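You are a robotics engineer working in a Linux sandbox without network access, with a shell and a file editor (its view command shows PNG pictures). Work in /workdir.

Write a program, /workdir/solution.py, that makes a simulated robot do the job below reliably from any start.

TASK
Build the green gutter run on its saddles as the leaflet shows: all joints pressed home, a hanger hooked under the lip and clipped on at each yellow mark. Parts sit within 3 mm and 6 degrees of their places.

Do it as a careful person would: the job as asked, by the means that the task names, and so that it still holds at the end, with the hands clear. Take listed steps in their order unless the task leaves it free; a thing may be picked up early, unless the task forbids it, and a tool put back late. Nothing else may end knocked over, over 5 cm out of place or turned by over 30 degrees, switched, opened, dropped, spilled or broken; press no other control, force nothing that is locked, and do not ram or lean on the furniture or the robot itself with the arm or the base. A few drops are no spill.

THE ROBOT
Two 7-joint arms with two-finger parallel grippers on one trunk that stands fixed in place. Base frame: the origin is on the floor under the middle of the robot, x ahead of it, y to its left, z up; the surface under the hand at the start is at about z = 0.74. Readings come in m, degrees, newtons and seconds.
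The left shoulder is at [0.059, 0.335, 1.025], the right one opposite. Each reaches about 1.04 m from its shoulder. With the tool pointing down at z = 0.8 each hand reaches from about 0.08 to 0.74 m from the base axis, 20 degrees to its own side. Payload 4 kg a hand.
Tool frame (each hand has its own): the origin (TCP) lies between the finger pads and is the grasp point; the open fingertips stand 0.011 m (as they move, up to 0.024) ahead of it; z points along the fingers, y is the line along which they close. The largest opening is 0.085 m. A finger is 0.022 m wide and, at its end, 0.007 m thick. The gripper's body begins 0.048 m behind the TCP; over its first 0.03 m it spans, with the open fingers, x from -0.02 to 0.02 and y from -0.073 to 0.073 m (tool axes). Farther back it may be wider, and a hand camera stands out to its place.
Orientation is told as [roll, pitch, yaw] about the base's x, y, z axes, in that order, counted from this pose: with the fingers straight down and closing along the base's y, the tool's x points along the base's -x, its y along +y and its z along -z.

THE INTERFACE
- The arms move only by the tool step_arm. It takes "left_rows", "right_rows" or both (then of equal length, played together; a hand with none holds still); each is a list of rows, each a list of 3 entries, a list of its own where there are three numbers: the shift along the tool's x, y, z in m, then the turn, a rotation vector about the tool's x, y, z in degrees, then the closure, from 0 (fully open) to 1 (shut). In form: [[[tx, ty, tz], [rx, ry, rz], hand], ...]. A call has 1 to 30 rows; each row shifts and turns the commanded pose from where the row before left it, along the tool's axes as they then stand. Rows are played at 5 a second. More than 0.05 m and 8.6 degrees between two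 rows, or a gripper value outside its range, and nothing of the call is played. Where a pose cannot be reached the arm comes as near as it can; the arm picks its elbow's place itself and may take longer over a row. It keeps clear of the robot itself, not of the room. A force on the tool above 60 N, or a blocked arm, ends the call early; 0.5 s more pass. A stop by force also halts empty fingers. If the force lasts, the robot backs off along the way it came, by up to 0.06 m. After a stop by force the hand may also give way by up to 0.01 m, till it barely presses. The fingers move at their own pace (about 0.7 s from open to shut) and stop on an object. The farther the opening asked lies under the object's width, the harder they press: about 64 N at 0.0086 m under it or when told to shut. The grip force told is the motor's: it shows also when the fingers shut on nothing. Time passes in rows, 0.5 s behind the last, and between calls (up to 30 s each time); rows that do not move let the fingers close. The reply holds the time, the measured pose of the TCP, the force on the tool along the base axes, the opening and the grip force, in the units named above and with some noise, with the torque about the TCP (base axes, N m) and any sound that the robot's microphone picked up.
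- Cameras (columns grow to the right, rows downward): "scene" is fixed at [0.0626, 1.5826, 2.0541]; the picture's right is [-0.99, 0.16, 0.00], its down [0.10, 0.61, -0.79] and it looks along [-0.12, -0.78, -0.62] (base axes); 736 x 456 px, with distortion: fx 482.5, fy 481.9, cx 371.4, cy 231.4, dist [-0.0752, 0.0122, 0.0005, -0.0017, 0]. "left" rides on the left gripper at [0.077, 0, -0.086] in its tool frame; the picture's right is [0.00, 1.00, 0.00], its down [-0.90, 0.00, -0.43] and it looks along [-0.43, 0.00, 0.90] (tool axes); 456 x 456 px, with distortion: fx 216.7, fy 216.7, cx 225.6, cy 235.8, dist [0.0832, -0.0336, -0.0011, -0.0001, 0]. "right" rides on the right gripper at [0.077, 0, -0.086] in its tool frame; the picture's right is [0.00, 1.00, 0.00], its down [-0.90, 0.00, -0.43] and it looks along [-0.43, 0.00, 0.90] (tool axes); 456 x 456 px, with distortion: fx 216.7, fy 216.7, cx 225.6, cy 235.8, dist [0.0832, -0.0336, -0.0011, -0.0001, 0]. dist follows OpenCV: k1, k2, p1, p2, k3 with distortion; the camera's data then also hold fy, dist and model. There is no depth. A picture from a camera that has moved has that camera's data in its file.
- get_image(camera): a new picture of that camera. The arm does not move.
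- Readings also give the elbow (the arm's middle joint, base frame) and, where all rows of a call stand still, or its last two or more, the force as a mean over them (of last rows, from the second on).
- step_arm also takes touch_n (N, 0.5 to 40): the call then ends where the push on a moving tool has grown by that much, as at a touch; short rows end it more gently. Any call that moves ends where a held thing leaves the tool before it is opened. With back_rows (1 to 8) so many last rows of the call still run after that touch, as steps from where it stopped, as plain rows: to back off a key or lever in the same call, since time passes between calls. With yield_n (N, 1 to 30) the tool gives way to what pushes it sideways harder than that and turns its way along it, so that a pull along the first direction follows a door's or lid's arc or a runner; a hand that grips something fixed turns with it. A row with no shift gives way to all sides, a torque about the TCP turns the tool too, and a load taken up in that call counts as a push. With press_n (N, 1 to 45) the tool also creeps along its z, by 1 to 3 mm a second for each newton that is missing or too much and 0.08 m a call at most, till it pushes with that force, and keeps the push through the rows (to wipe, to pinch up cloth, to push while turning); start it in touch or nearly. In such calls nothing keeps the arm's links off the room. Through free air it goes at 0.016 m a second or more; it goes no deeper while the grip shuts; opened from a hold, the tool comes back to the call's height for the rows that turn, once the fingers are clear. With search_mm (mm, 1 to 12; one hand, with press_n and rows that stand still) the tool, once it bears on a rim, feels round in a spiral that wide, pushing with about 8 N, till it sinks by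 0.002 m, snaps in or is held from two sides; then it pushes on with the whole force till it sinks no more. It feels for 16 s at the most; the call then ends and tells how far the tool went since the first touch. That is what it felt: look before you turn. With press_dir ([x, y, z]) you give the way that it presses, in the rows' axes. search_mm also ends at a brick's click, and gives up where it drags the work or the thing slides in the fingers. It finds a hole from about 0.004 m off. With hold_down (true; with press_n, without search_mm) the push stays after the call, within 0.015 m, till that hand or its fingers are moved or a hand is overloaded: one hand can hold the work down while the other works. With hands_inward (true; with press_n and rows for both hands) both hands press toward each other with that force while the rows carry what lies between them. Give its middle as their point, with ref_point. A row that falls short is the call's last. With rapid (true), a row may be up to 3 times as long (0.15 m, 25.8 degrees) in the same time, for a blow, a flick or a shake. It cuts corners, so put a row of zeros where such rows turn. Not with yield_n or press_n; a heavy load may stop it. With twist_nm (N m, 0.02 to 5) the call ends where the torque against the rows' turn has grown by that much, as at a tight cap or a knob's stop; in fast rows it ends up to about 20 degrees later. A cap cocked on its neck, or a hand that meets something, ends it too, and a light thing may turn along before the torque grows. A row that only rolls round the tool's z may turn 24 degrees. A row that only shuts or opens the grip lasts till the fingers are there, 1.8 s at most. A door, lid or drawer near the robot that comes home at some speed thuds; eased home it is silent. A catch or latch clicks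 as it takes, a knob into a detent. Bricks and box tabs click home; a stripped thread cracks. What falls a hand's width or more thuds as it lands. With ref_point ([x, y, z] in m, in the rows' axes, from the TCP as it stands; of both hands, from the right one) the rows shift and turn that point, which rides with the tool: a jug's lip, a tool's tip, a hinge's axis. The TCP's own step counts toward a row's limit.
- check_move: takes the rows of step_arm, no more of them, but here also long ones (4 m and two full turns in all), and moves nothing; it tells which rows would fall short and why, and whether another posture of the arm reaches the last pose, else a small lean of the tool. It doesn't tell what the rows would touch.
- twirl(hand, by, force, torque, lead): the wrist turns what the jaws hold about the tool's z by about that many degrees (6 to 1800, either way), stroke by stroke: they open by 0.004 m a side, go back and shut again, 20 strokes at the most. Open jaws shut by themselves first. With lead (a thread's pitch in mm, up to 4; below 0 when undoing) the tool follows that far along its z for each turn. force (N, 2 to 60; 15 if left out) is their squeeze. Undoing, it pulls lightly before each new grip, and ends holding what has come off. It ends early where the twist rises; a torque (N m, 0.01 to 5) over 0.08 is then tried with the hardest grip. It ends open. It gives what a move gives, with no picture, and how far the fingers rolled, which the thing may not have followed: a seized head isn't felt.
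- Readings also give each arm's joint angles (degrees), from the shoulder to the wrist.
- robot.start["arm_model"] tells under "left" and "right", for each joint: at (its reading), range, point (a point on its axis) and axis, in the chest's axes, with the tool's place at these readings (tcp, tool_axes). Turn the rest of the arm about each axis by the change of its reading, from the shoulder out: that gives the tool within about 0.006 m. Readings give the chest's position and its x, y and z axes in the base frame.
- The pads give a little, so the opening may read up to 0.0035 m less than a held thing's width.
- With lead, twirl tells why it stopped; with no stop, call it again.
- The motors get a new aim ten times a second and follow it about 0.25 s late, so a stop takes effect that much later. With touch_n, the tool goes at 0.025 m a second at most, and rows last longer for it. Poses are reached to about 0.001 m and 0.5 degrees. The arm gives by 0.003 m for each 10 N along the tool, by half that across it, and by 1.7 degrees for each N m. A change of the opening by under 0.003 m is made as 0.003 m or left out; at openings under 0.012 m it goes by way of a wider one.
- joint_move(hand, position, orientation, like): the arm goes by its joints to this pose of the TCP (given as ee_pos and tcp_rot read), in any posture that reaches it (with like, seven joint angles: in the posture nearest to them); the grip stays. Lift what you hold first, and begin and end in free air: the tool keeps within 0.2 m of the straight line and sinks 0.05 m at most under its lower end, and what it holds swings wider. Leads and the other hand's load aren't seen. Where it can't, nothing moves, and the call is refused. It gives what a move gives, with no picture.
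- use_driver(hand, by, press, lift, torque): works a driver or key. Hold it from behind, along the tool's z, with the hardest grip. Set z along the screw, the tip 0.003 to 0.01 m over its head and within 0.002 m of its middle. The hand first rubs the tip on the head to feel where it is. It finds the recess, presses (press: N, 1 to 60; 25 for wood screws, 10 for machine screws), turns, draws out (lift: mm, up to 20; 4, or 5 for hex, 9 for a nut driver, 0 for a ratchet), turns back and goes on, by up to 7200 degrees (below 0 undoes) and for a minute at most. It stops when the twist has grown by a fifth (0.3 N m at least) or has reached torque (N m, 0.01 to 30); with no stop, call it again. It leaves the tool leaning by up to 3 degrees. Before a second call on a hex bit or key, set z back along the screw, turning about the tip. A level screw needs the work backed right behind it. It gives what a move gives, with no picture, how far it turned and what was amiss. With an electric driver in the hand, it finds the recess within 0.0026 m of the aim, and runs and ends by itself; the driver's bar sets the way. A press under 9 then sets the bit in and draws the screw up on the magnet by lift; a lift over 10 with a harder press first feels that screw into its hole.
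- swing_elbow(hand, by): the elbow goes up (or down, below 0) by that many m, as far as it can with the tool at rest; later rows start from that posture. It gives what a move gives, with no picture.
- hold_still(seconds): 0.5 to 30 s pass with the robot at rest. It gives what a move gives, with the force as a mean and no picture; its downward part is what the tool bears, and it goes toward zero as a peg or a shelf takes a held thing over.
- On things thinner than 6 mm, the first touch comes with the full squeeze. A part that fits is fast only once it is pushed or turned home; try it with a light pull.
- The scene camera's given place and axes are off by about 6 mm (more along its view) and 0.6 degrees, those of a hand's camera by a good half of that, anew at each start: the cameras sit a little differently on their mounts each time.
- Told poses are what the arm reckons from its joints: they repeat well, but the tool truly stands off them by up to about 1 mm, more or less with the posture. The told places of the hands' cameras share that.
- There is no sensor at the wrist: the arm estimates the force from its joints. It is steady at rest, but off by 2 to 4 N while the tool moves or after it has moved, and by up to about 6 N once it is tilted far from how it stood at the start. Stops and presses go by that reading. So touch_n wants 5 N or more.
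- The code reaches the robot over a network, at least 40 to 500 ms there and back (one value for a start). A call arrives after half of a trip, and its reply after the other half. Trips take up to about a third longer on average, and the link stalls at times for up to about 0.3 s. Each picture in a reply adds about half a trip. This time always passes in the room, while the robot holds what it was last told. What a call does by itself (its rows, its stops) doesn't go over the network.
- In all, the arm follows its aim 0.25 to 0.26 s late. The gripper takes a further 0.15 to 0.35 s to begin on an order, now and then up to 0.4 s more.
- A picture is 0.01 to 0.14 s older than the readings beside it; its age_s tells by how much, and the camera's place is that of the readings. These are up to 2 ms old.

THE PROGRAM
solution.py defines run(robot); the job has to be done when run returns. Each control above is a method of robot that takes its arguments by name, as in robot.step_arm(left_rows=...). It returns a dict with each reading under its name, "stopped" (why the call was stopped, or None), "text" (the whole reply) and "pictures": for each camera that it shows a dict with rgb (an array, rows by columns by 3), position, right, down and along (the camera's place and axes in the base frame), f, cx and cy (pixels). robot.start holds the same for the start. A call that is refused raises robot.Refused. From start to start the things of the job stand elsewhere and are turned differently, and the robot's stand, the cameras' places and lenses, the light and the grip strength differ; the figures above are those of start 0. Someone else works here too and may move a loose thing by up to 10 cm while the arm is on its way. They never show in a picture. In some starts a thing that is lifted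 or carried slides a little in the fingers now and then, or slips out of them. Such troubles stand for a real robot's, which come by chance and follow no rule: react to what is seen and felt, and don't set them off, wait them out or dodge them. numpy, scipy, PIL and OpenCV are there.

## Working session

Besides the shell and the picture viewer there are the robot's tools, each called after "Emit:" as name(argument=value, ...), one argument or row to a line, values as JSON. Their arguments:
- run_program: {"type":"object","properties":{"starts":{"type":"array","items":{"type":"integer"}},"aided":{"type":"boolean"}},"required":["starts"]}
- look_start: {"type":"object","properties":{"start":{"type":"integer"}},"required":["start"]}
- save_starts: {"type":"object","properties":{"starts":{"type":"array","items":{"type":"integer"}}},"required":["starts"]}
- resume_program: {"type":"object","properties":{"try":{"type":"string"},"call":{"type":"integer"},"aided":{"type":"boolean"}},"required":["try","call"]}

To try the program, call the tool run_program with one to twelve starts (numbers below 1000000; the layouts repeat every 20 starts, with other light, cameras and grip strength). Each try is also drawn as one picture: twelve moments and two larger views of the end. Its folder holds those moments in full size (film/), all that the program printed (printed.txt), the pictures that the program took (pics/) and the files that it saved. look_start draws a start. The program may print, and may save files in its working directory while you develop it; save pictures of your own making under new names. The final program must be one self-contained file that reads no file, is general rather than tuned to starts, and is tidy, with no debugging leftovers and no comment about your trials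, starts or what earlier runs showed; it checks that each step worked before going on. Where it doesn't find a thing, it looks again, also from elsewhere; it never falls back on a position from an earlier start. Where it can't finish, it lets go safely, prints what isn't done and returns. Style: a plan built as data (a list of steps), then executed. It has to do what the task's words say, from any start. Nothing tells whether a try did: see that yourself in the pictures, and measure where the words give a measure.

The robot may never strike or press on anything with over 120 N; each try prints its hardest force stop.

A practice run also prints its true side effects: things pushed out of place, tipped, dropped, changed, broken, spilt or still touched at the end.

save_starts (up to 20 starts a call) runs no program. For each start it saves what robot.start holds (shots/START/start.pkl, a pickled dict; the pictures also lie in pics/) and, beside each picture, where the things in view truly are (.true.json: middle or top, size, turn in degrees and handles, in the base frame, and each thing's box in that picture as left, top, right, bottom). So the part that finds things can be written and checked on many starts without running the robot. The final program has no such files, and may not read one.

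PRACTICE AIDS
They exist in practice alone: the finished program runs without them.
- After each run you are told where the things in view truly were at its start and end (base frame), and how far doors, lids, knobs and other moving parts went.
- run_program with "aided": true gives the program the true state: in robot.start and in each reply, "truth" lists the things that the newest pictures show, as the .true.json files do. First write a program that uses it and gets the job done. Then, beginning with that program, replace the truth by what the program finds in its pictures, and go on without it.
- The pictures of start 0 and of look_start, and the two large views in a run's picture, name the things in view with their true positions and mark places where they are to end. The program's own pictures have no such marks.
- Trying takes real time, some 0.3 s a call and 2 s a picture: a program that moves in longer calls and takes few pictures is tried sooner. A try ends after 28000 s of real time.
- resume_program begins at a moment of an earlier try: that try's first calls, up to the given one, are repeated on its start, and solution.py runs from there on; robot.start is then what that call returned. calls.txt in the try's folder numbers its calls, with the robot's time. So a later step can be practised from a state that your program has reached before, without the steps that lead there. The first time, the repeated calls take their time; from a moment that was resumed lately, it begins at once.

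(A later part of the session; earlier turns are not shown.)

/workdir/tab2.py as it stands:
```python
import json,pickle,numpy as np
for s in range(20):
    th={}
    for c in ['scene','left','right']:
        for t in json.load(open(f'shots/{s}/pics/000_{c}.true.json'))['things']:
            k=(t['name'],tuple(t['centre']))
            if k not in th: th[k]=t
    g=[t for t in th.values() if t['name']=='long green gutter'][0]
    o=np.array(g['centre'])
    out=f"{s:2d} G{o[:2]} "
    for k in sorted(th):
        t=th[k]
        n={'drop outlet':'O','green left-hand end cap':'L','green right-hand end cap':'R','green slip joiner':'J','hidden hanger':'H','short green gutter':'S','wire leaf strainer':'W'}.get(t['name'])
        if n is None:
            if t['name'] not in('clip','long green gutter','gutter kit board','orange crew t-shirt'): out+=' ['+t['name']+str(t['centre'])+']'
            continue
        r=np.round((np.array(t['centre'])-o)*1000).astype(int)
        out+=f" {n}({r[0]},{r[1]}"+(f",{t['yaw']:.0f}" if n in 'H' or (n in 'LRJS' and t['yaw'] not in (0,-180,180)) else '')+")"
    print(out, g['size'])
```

View /workdir/pics/m.png

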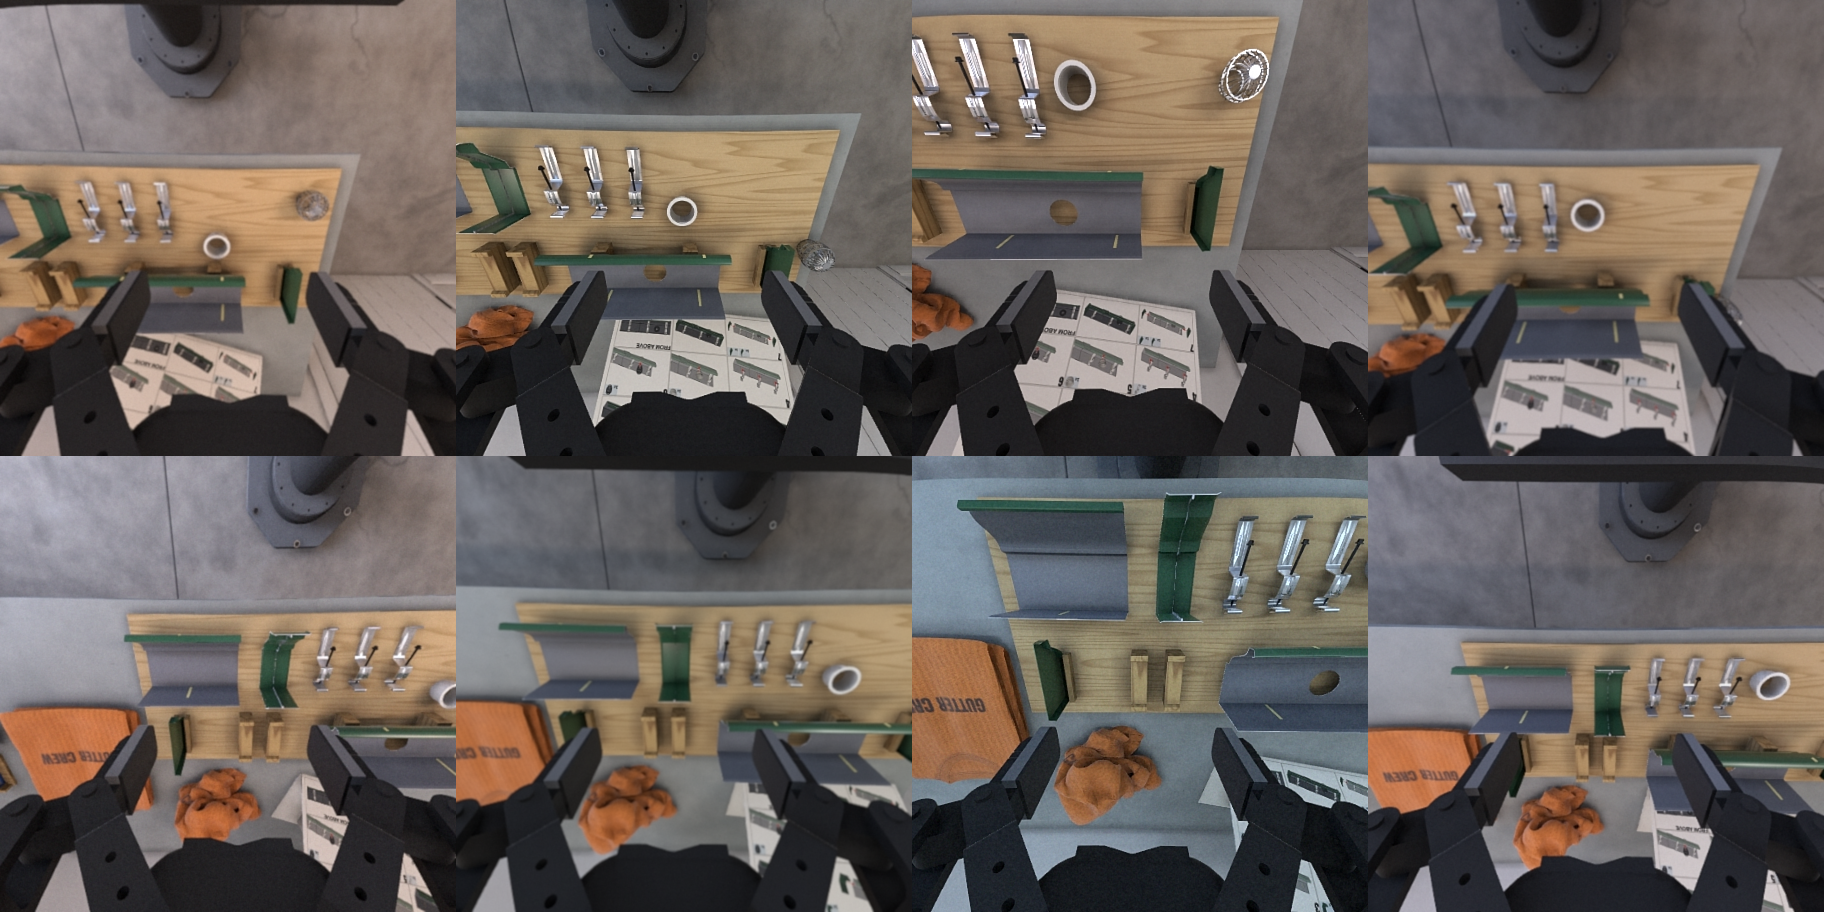

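```bash
mkdir -p /workdir/dev; cd /workdir; cat > dev/base.py <<'E'
import numpy as np, cv2, pickle
from scipy.spatial.transform import Rotation as Rot
R0=np.diag([-1.,1.,-1.])
def rpy(r=0,p=0,y=0): return Rot.from_euler('xyz',[r,p,y],degrees=True).as_matrix()@R0
def torpy(R): return Rot.from_matrix(R@R0).as_euler('xyz',degrees=True)
def rot(ax,deg):
    v={'x':[1,0,0],'y':[0,1,0],'z':[0,0,1]}[ax] if isinstance(ax,str) else ax
    return Rot.from_rotvec(np.array(v,float)*np.radians(deg)).as_matrix()
CAM=np.array([0.077,0,-0.086]); CAMR=np.array([[0,-0.903,-0.43],[1,0,0],[0,-0.43,0.903]]); CAMR=Rot.from_matrix(CAMR).as_matrix()
class Bot:
    def __init__(s,robot):
        s.r=robot; s.last=robot.start; s.n=0
        s.grip={h:(1.0 if s.last[h+'_grasp_force']>5 else float(np.clip(1-s.last[h+'_gripper_width']/0.085,0,1))) for h in('left','right')}
    def pose(s,h): return np.array(s.last[h+'_ee_pos']),rpy(*s.last[h+'_tcp_rot'])
    def F(s,h): return np.array(s.last[h+'_wrist_force'])
    def show(s,h,tag=''):
        l=s.last; print(f"[{l['clock']:.1f}] {tag} {h} p{l[h+'_ee_pos']} r{l[h+'_tcp_rot']} F{l[h+'_wrist_force']} T{l[h+'_torque']} w{l[h+'_gripper_width']} g{l[h+'_grasp_force']} stop={l['stopped']}", s.extra())
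    def extra(s):
        return ' | '.join(x for x in s.last['text'].split('\n') if not x.startswith(('clock','left_','right_','chest','pictures')))
    def rows(s,h,pts,v=0.04,w=8.0,start=None):
        p,R=start or s.pose(h); out=[]
        for q,Q in pts:
            q=p if q is None else np.array(q,float); Q=R if Q is None else Q
            rv=Rot.from_matrix(R.T@Q).as_rotvec()
            n=max(1,int(np.ceil(max(np.linalg.norm(q-p)/v,np.degrees(np.linalg.norm(rv))/w))))
            for i in range(n):
                out.append([(R.T@(q-p)/n).tolist(),np.degrees(rv/n).tolist(),s.grip[h]])
                R=R@Rot.from_rotvec(rv/n).as_matrix()
            p=q
        return out
    def play(s,h,rows,**k):
        for i in range(0,len(rows),30):
            s.last=s.r.step_arm(**{h+'_rows':rows[i:i+30]},**k)
            if s.last['stopped']: break
        return s.last
    def go(s,h,p=None,R=None,v=0.04,w=8.0,tag='go',**k):
        s.play(h,s.rows(h,[(p,R)],v,w),**k); s.show(h,tag)
    def path(s,h,pts,v=0.04,w=8.0,tag='path',**k):
        s.play(h,s.rows(h,pts,v,w),**k); s.show(h,tag)
    def by(s,h,d,**k): s.go(h,s.pose(h)[0]+np.array(d),**k)
    def jaw(s,h,width,n=1):
        s.grip[h]=float(np.clip(1-width/0.085,0,1))
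        s.play(h,[[[0,0,0],[0,0,0],s.grip[h]]]*n); s.show(h,'jaw')
    def still(s,h,n=3,tag='still',**k):
        s.play(h,[[[0,0,0],[0,0,0],s.grip[h]]]*n,**k); s.show(h,tag)
    def pic(s,c,name=None):
        r=s.r.get_image(camera=c); p=r['pictures'][c]
        if name: pickle.dump({'pic':p,'truth':r.get('truth'),'read':{k:v for k,v in r.items() if k not in('pictures','truth')}},open(name+'.pkl','wb'))
        s.truth=r.get('truth')
        return p
    def look(s,h,target,dist,R,name=None):
        along=R@CAMR[:,2]
        p=np.array(target)-along*dist-R@CAM
        s.go(h,p,R,tag='look '+str(name)); return s.pic(h,name)
E
cat > dev/e1.py <<'E'
def run(robot):
    b=Bot(robot)
    print(robot.start.get('truth'))
    b.look('left',[0.80,0.22,0.86],0.36,rpy(0,-15,0),'leaf0')
    print(b.last['text'], b.last.keys(), b.last['pictures'].keys())
    b.go('left',[0.62,0.22,1.10],rpy(0,-40,0)); b.pic('left','leaf1')
    b.go('left',[0.70,0.22,1.05],rpy(0,-40,0)); b.pic('left','leaf2')
    b.pic('scene','sc')
E
cat dev/base.py dev/e1.py > solution.py
```

```text
(no output)
```

Emit:
run_program(
  starts=[0],
  aided=true,
)

```text
start 0: the program ran to its end; ended at 7 s after 7 calls; force stops 0; side effects: none; picture: runs/003_start0/film.png
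truly, at the start (base frame, m): long green gutter middle [0.52, 0.1, 0.833], turned -90.0 degrees; hidden hanger middle [0.357, 0.09, 0.773], turned -90.0 degrees; hidden hanger middle [0.332, 0.026, 0.773], turned -89.0 degrees; hidden hanger middle [0.357, -0.06, 0.773], turned -90.0 degrees; wire leaf strainer middle [0.341, 0.386, 0.789], turned -112.0 degrees; green slip joiner middle [0.357, -0.156, 0.799], turned 0.0 degrees; short green gutter middle [0.357, -0.33, 0.797], turned 0.0 degrees; green left-hand end cap middle [0.522, 0.368, 0.8], turned -180.0 degrees; green right-hand end cap middle [0.522, -0.365, 0.8], turned 0.0 degrees; drop outlet middle [0.301, 0.18, 0.768], turned 64.0 degrees; clip middle [0.395, 0.027, 0.774], turned to -6.0 degrees (shut -6.0, open 25.0); gutter kit board middle [0.45, 0.0, 0.768], turned -90.0 degrees; orange crew t-shirt middle [0.783, -0.302, 0.784], its own corners (two of the hem, then the upper outer ends) [[0.877, -0.294, 0.743], [0.773, -0.321, 0.742], [0.864, -0.173, 0.752], [0.852, -0.362, 0.741]], the middle of its top edge [0.673, -0.27, 0.744], 12% lying open
truly, at the end (base frame, m): long green gutter middle [0.52, 0.1, 0.833], turned -90.0 degrees; hidden hanger middle [0.357, 0.09, 0.773], turned -90.0 degrees; hidden hanger middle [0.332, 0.026, 0.773], turned -89.0 degrees; hidden hanger middle [0.357, -0.06, 0.773], turned -90.0 degrees; wire leaf strainer middle [0.341, 0.386, 0.789], turned -112.0 degrees; green slip joiner middle [0.357, -0.156, 0.799], turned 0.0 degrees; short green gutter middle [0.357, -0.33, 0.797], turned 0.0 degrees; green left-hand end cap middle [0.522, 0.368, 0.8], turned -180.0 degrees; green right-hand end cap middle [0.522, -0.365, 0.8], turned 0.0 degrees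; drop outlet middle [0.301, 0.18, 0.768], turned 64.0 degrees; gutter leaflet middle [0.819, 0.168, 0.873], turned -105.0 degrees; gutter kit board middle [0.45, 0.0, 0.768], turned -90.0 degrees; orange crew t-shirt middle [0.783, -0.302, 0.784], its own corners (two of the hem, then the upper outer ends) [[0.877, -0.294, 0.743], [0.773, -0.321, 0.742], [0.864, -0.173, 0.752], [0.852, -0.362, 0.741]], the middle of its top edge [0.673, -0.27, 0.744], 12% lying open; clip middle [0.395, 0.027, 0.774], turned to -6.0 degrees (shut -6.0, open 25.0)
truly, parts that move: clip turns from -6 (shut) to 25 (open) degrees: -6 at the start, -6 to -6 on the way, -6 at the end
8, 0.033], 'yaw': 64.0, 'tilt': 0, 'foot_top_z': [0.752, 0.785]}, {'name': 'clip', 'centre': [0.395, 0.027, 0.774], 'moves': 'turns', 'axis': [0.01, -1.0, 0.0], 'pivot': [0.395, 0.027, 0.782], 'now': -6.0, 'shut_open': [-6.0, 25.0]}, {'name': 'gutter kit board', 'centre': [0.45, 0.0, 0.768], 'size': [0.9, 0.36, 0.057], 'yaw': -90.0, 'tilt': 0, 'foot_top_z': [0.74, 0.797]}, {'name': 'orange crew t-shirt', 'centre': [0.783, -0.302, 0.784], 'corners': [[0.699, -0.202, 0.742], [0.72, -0.378, 0.801], [0.873, -0.373, 0.743], [0.848, -0.155, 0.747]], 'top_z': 0.884, 'own_corners': [[0.877, -0.294, 0.743], [0.773, -0.321, 0.742], [0.864, -0.173, 0.752], [0.852, -0.362, 0.741]], 'lies_open': 0.12, 'neck': [0.673, -0.27, 0.744]}]
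[2.2] look leaf0 left p[0.6636, 0.2194, 1.0705] r[0.1, -14.8, -0.1] F[0.5, 0.9, 0.3] T[0.1, 0.17, -0.12] w0.0852 g0.1 stop=None left joints allow a turn about the tool's z of: [30.0, -360.0]
clock: 2.2
left_ee_pos: [0.6636, 0.2194, 1.0705]
left_tcp_rot: [0.1, -14.8, -0.1]
left_wrist_force: [0.5, 0.9, 0.3]
left_torque: [0.1, 0.17, -0.12]
left_gripper_width: 0.0852
left_grasp_force: 0.1
left_joint angles: [-5.4, 36.1, -36.4, 59.6, 27.0, 76.7, 153.9]
left_elbow: [0.303, 0.3589, 1.3672]
right_ee_pos: [0.4704, -0.2723, 1.0797]
right_tcp_rot: [0.0, -0.2, 0.0]
right_wrist_force: [0.4, 0.4, -0.9]
right_torque: [0.02, 0.03, 0.07]
right_gripper_width: 0.0852
right_grasp_force: 0.1
right_joint angles: [-38.2, 34.8, -82.7, 82.3, 34.6, 92.0, 138.6]
right_elbow: [0.2379, -0.4841, 1.374]
left joints allow a turn about the tool's z of: [30.0, -360.0]
chest position: [-0.0001, -0.0, 1.0249]
chest axes: [[1.0, 0.0, 0.0], [0.0, 1.0, 0.0], [0.0, 0.0, 1.0]] dict_keys(['stopped', 'text', 'clock', 'left_ee_pos', 'left_tcp_rot', 'left_wrist_force', 'left_torque', 'left_gripper_width', 'left_grasp_force', 'left_joint angles', 'left_elbow', 'right_ee_pos', 'right_tcp_rot', 'right_wrist_force', 'right_torque', 'right_gripper_width', 'right_grasp_force', 'right_joint angles', 'right_elbow', "left joints allow a turn about the tool's z of", 'chest position', 'chest axes', 'truth', 'pictures']) dict_keys([])
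[4.0] go left p[0.6191, 0.2202, 1.0996] r[-0.2, -40.2, 0.3] F[-0.7, 1.6, 0.1] T[0.01, -0.12, -0.1] w0.0852 g0.2 stop=None left joints allow a turn about the tool's z of: [60.0, -360.0]
[6.4] go left p[0.7, 0.2192, 1.051] r[-0.2, -40.1, 0.2] F[-1.3, 2.3, 0.8] T[-0.06, -0.09, -0.29] w0.0852 g0.2 stop=None left joints allow a turn about the tool's z of: [50.0, -360.0]
```

```bash
cd /workdir; ls runs/003_start0 runs/003_start0/*/; cat runs/003_start0/calls.txt | cut -c1-200; cat > dev/mont.py <<'E'
import sys,pickle,cv2,numpy as np,glob
# mont.py out scale cols rot files...
out,scale,cols,rot=sys.argv[1],float(sys.argv[2]),int(sys.argv[3]),int(sys.argv[4])
ims=[]
for f in sys.argv[5:]:
    im=pickle.load(open(f,'rb'))['pic']['rgb'][:,:,::-1] if f.endswith('pkl') else cv2.imread(f)
    im=np.ascontiguousarray(im)
    if rot: im=cv2.rotate(im,cv2.ROTATE_180)
    im=cv2.resize(im,None,fx=scale,fy=scale,interpolation=cv2.INTER_CUBIC)
    cv2.putText(im,f.split('/')[-1][:-4],(4,16),0,0.55,(0,255,255),1)
    ims.append(im)
h=max(i.shape[0] for i in ims);w=max(i.shape[1] for i in ims)
rows=(len(ims)+cols-1)//cols
M=np.zeros((h*rows,w*cols,3),np.uint8)
for k,i in enumerate(ims): M[k//cols*h:k//cols*h+i.shape[0],k%cols*w:k%cols*w+i.shape[1]]=i
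cv2.imwrite(out,M)
E
python3 dev/mont.py pics/m.png 2 2 1 runs/003_start0/leaf[12].pkl
```

```text
runs/003_start0:
calls.txt
film
film.png
leaf0.pkl
leaf1.pkl
leaf2.pkl
pics
printed.txt
sc.pkl
solution.py

runs/003_start0/film/:
00_0s.png
01_0s.png
02_6s.png
03_6s.png
04_6s.png
05_6s.png
06_7s.png
07_7s.png
08_7s.png
09_7s.png
10_7s.png
11_7s.png

runs/003_start0/pics/:
000_left.json
000_left.png
000_right.json
000_right.png
000_scene.json
000_scene.png
002_left.json
002_left.png
004_left.json
004_left.png
007_left.json
007_left.png
008_scene.json
008_scene.png
1 2.2 s step_arm
2 2.4 s get_image
3 4.0 s step_arm
4 4.2 s get_image
5 6.4 s step_arm
6 6.6 s get_image
7 6.9 s get_image
```

View /workdir/pics/m.png

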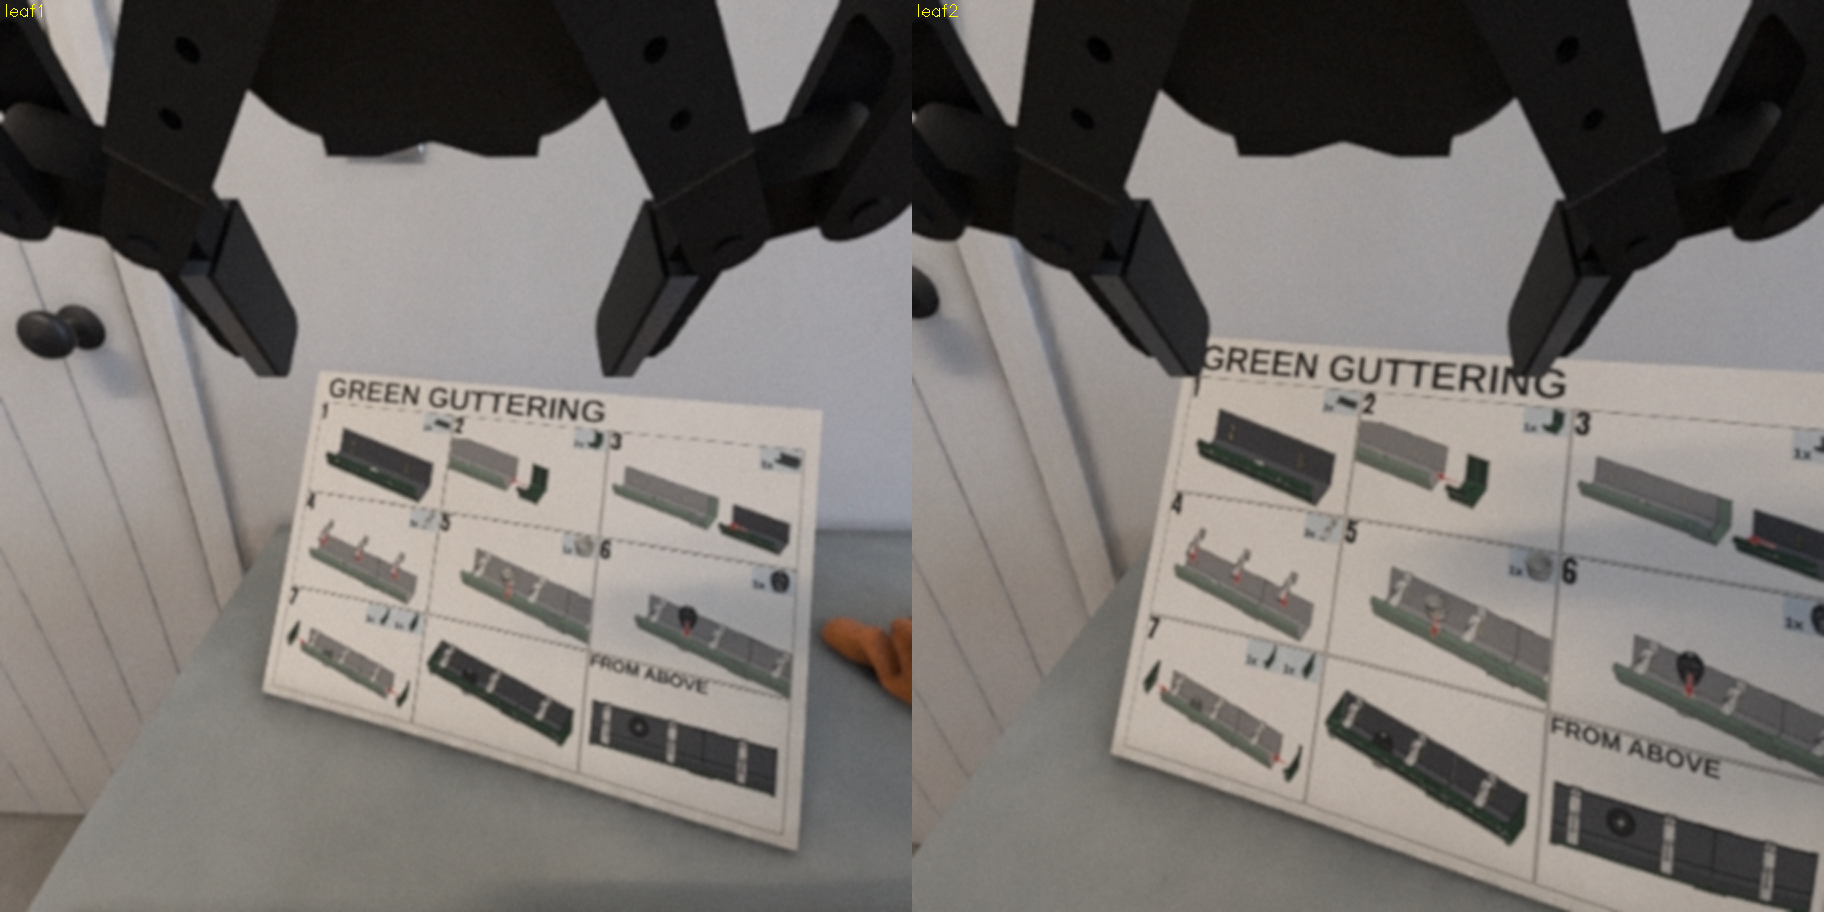

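View /workdir/runs/003_start0/film.png

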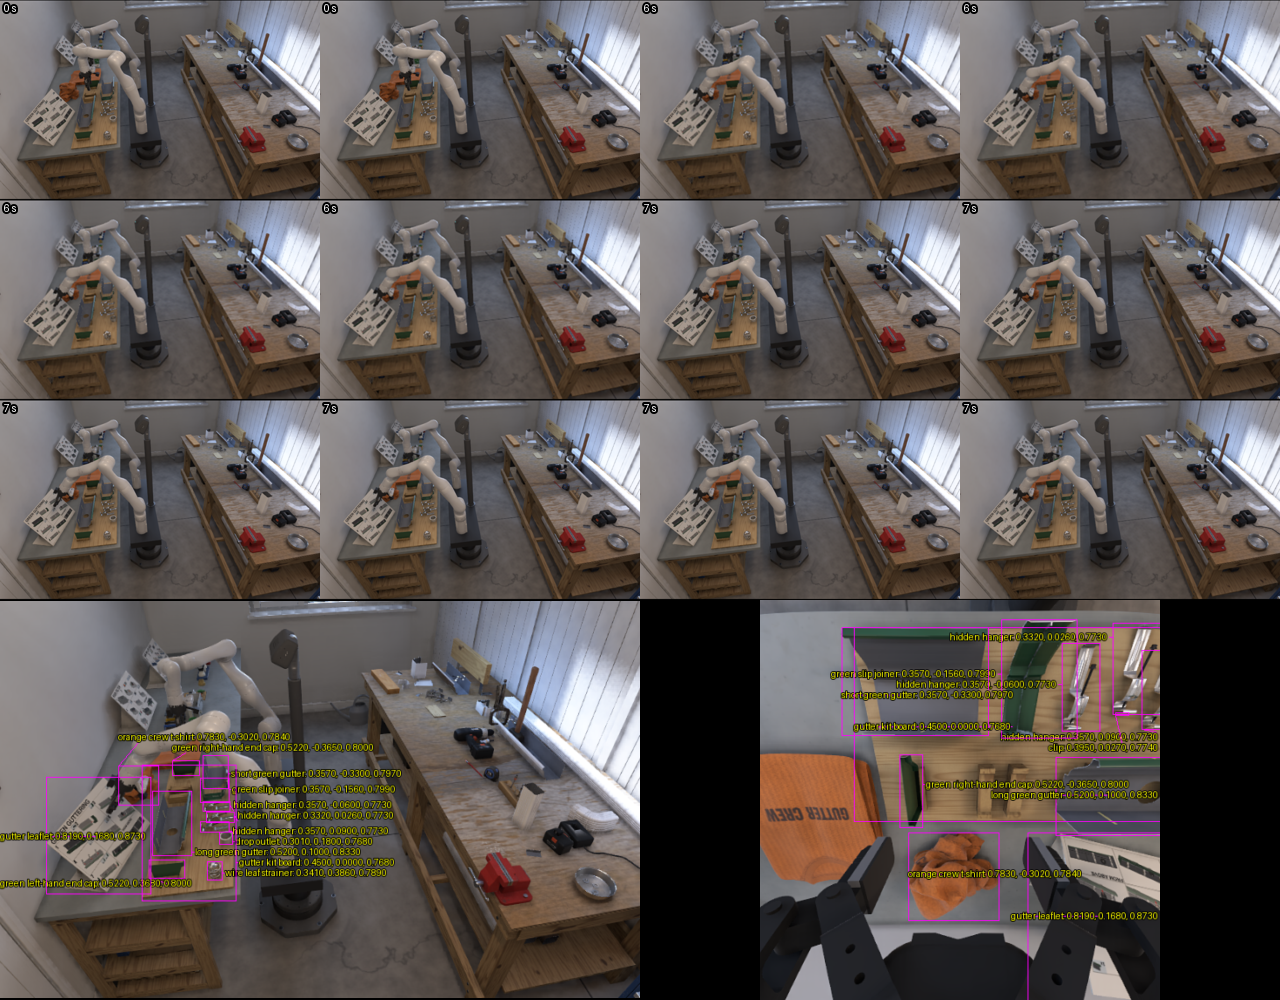

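```bash
cd /workdir
cat > dev/e2.py <<'E'
def run(robot):
    b=Bot(robot)
    G=np.array([0.52,0.25,0])
    def P(x,y,z): return G+np.array([x,y,z])
    # right: joiner, short gutter, cap, saddles, gutter end
    b.go('left',P(-0.05,0.2,1.1))
    b.go('right',P(-0.12,-0.256,0.92),rpy(0,10,0)); b.pic('right','j_top')
    b.go('right',P(-0.163,-0.22,0.90),rpy(0,0,90)); b.pic('right','j_y90')
    b.go('right',P(-0.163,-0.26,0.90),rpy(0,-30,90)); b.pic('right','j_y90b')
    b.go('right',P(-0.163,-0.56,0.90),rpy(0,-30,90)); b.pic('right','s_end0')
    b.go('right',P(-0.163,-0.58,0.85),rpy(0,-50,90)); b.pic('right','s_end1')
    b.go('right',P(-0.0,-0.53,0.88),rpy(0,-30,90)); b.pic('right','rc_out')
    b.go('right',P(-0.0,-0.42,0.90),rpy(0,0,90)); b.pic('right','rc_top')
    b.go('right',P(-0.0,-0.25,0.90),rpy(0,0,90)); b.pic('right','sad_top')
    b.go('right',P(-0.0,-0.21,0.86),rpy(0,-30,90)); b.pic('right','l_end')
    b.go('right',P(-0.0,-0.3,1.0),rpy(0,0,0))
    b.go('right',P(-0.0,-0.42,0.90),rpy(0,-30,-90)); b.pic('right','rc_in')
    b.go('right',P(-0.0,-0.42,0.86),rpy(0,-30,-90)); b.pic('right','rc_in2')
    b.go('right',P(-0.1,-0.45,1.1),rpy(0,0,0))
    # left: hanger, outlet, strainer
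    b.go('left',P(-0.13,-0.01,0.85),rpy(0,0,0)); b.pic('left','h_top')
    b.go('left',P(-0.163,0.0,0.85),rpy(0,0,-90)); b.pic('left','h_s0')
    b.go('left',P(-0.163,0.0,0.83),rpy(0,-30,-90)); b.pic('left','h_s1')
    b.go('left',P(-0.163,0.1,0.83),rpy(0,-30,-90)); b.pic('left','o_s1')
    b.go('left',P(-0.163,0.13,0.80),rpy(0,-25,-90)); b.pic('left','o_s2')
    b.go('left',P(-0.163,0.13,0.9),rpy(0,-25,-90))
    b.go('left',P(-0.174,0.36,0.9),rpy(0,-25,-90))
    b.go('left',P(-0.174,0.36,0.82),rpy(0,-45,-90)); b.pic('left','w_s')
    b.go('left',P(-0.174,0.36,0.92),rpy(0,0,-90))
    b.go('left',P(-0.174,0.24,0.87),rpy(0,0,-90)); b.pic('left','w_top')
    b.go('left',P(-0.174,0.24,0.93),rpy(0,0,-90))
    b.go('left',P(0,0.2,0.92),rpy(0,0,-90)); b.pic('left','lc_top')
    b.go('left',P(0,0.17,0.90),rpy(0,-30,-90)); b.pic('left','l_end2')
    b.go('left',P(0,0.0,0.93),rpy(0,0,-90)); b.pic('left','l_top')
    b.go('left',P(0,0.0,1.0),rpy(0,0,0))
    b.go('left',P(0.2,0.05,1.05),rpy(0,-35,0)); b.pic('left','leaf')
    print([t for t in b.truth if 'leaf' in t['name']])
E
cat dev/base.py dev/e2.py > solution.py
```

```text
(no output)
```

Emit:
run_program(
  starts=[7],
  aided=true,
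)

```text
start 7: the program ran to its end; ended at 60 s after 52 calls; force stops 0; side effects: none; picture: runs/004_start7/film.png
truly, at the start (base frame, m): long green gutter middle [0.52, 0.25, 0.833], turned -90.0 degrees; hidden hanger middle [0.357, 0.24, 0.773], turned -90.0 degrees; hidden hanger middle [0.357, 0.165, 0.773], turned -90.0 degrees; hidden hanger middle [0.357, 0.09, 0.773], turned -90.0 degrees; wire leaf strainer middle [0.346, 0.547, 0.789], turned 92.0 degrees; green slip joiner middle [0.357, -0.006, 0.799], turned 0.0 degrees; short green gutter middle [0.357, -0.18, 0.797], turned 0.0 degrees; green left-hand end cap middle [0.522, 0.518, 0.8], turned -180.0 degrees; green right-hand end cap middle [0.522, -0.215, 0.8], turned 0.0 degrees; drop outlet middle [0.354, 0.314, 0.768], turned 157.0 degrees; clip middle [0.42, 0.09, 0.774], turned to -6.0 degrees (shut -6.0, open 25.0); gutter kit board middle [0.45, 0.15, 0.768], turned -90.0 degrees; orange crew t-shirt middle [0.783, -0.152, 0.784], its own corners (two of the hem, then the upper outer ends) [[0.877, -0.144, 0.743], [0.773, -0.171, 0.742], [0.864, -0.023, 0.752], [0.852, -0.212, 0.741]], the middle of its top edge [0.673, -0.12, 0.744], 12% lying open
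truly, at the end (base frame, m): long green gutter middle [0.52, 0.25, 0.833], turned -90.0 degrees; hidden hanger middle [0.357, 0.24, 0.773], turned -90.0 degrees; hidden hanger middle [0.357, 0.165, 0.773], turned -90.0 degrees; hidden hanger middle [0.357, 0.09, 0.773], turned -90.0 degrees; wire leaf strainer middle [0.346, 0.547, 0.789], turned 92.0 degrees; green slip joiner middle [0.357, -0.006, 0.799], turned 0.0 degrees; short green gutter middle [0.357, -0.18, 0.797], turned 0.0 degrees; green left-hand end cap middle [0.522, 0.518, 0.8], turned -180.0 degrees; green right-hand end cap middle [0.522, -0.215, 0.8], turned 0.0 degrees; drop outlet middle [0.354, 0.314, 0.768], turned 157.0 degrees; gutter leaflet middle [0.871, 0.326, 0.873], turned -101.0 degrees; gutter kit board middle [0.45, 0.15, 0.768], turned -90.0 degrees
truly, parts that move: clip turns from -6 (shut) to 25 (open) degrees: -6 at the start, -6 to -6 on the way, -6 at the end; clip turns from -6 (shut) to 25 (open) degrees: -6 at the start, -6 to -6 on the way, -6 at the end; clip turns from -6 (shut) to 25 (open) degrees: -6 at the start, -6 to -6 on the way, -6 at the end; clip turns from -6 (shut) to 25 (open) degrees: -6 at the start, -6 to -6 on the way, -6 at the end
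.0, -25.3, -90.0] F[0.7, -0.3, -0.5] T[0.11, 0.07, 0.07] w0.0852 g0.0 stop=None left joints allow a turn about the tool's z of: [310.0, -190.0]
[37.2] go left p[0.3573, 0.3797, 0.9004] r[-0.4, -24.9, -89.8] F[0.8, -0.7, -0.9] T[0.15, 0.14, 0.05] w0.0852 g0.0 stop=None left joints allow a turn about the tool's z of: [330.0, -140.0]
[39.8] go left p[0.3457, 0.6096, 0.8995] r[0.3, -25.2, -90.0] F[1.4, -0.1, 0.1] T[0.28, 0.03, -0.16] w0.0852 g0.2 stop=None left joints allow a turn about the tool's z of: [280.0, -190.0]
[40.9] go left p[0.3456, 0.6101, 0.8208] r[-0.1, -44.7, -90.1] F[-0.4, 0.3, -0.1] T[0.14, -0.22, 0.31] w0.0852 g0.0 stop=None left joints allow a turn about the tool's z of: [260.0, -190.0]
[42.8] go left p[0.3459, 0.6107, 0.9198] r[0.1, -0.1, -90.0] F[0.4, 0.1, -0.8] T[0.14, -0.06, -0.12] w0.0852 g0.1 stop=None left joints allow a turn about the tool's z of: [290.0, -200.0]
[44.9] go left p[0.3461, 0.4901, 0.8698] r[-0.1, -0.2, -90.0] F[0.2, 0.4, 0.3] T[-0.06, 0.11, 0.16] w0.0852 g0.0 stop=None left joints allow a turn about the tool's z of: [320.0, -200.0]
[45.9] go left p[0.3462, 0.4896, 0.9301] r[0.1, 0.3, -90.0] F[-0.5, -0.6, -1.3] T[0.19, 0.1, 0.04] w0.0852 g0.0 stop=None left joints allow a turn about the tool's z of: [320.0, -120.0]
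[48.3] go left p[0.5193, 0.4509, 0.9193] r[-0.3, -0.2, -90.0] F[0.2, -0.4, 0.5] T[0.19, 0.1, 0.17] w0.0852 g0.1 stop=None left joints allow a turn about the tool's z of: [300.0, -150.0]
[50.5] go left p[0.5211, 0.4199, 0.9006] r[0.2, -29.9, -90.1] F[-0.9, -0.4, -0.6] T[0.12, -0.1, 0.17] w0.0852 g0.0 stop=None left joints allow a turn about the tool's z of: [300.0, -140.0]
[52.9] go left p[0.5194, 0.2505, 0.9294] r[0.1, -0.1, -90.0] F[0.8, -0.1, -0.9] T[0.03, 0.2, 0.1] w0.0852 g0.2 stop=None left joints allow a turn about the tool's z of: [330.0, -130.0]
[56.9] go left p[0.5208, 0.2483, 1.0004] r[0.1, 0.1, 0.0] F[0.9, 0.3, -1.1] T[0.09, 0.23, -0.08] w0.0852 g0.0 stop=None left joints allow a turn about the tool's z of: [360.0, -40.0]
[59.4] go left p[0.7198, 0.2993, 1.0497] r[0.0, -34.9, -0.2] F[0.6, -0.3, -2.6] T[0.03, -0.32, -0.03] w0.0852 g0.1 stop=None left joints allow a turn about the tool's z of: [360.0, -30.0]
[{'name': 'wire leaf strainer', 'centre': [0.346, 0.547, 0.789], 'size': [0.056, 0.056, 0.075], 'yaw': 92.0, 'tilt': 0, 'foot_top_z': [0.752, 0.827]}, {'name': 'gutter leaflet', 'centre': [0.871, 0.326, 0.873], 'size': [0.42, 0.193, 0.265], 'yaw': -101.0, 'tilt': 0, 'foot_top_z': [0.74, 1.005]}]
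```

```bash
cd /workdir; d=runs/004_start7; python3 dev/mont.py pics/m.png 1.4 3 1 $d/{j_top,j_y90,j_y90b,s_end1,l_end,rc_in2}.pkl;  python3 dev/mont.py pics/m2.png 1.4 3 1 $d/{h_top,h_s0,h_s1,o_s2,w_s,w_top}.pkl
```

```text
(no output)
```

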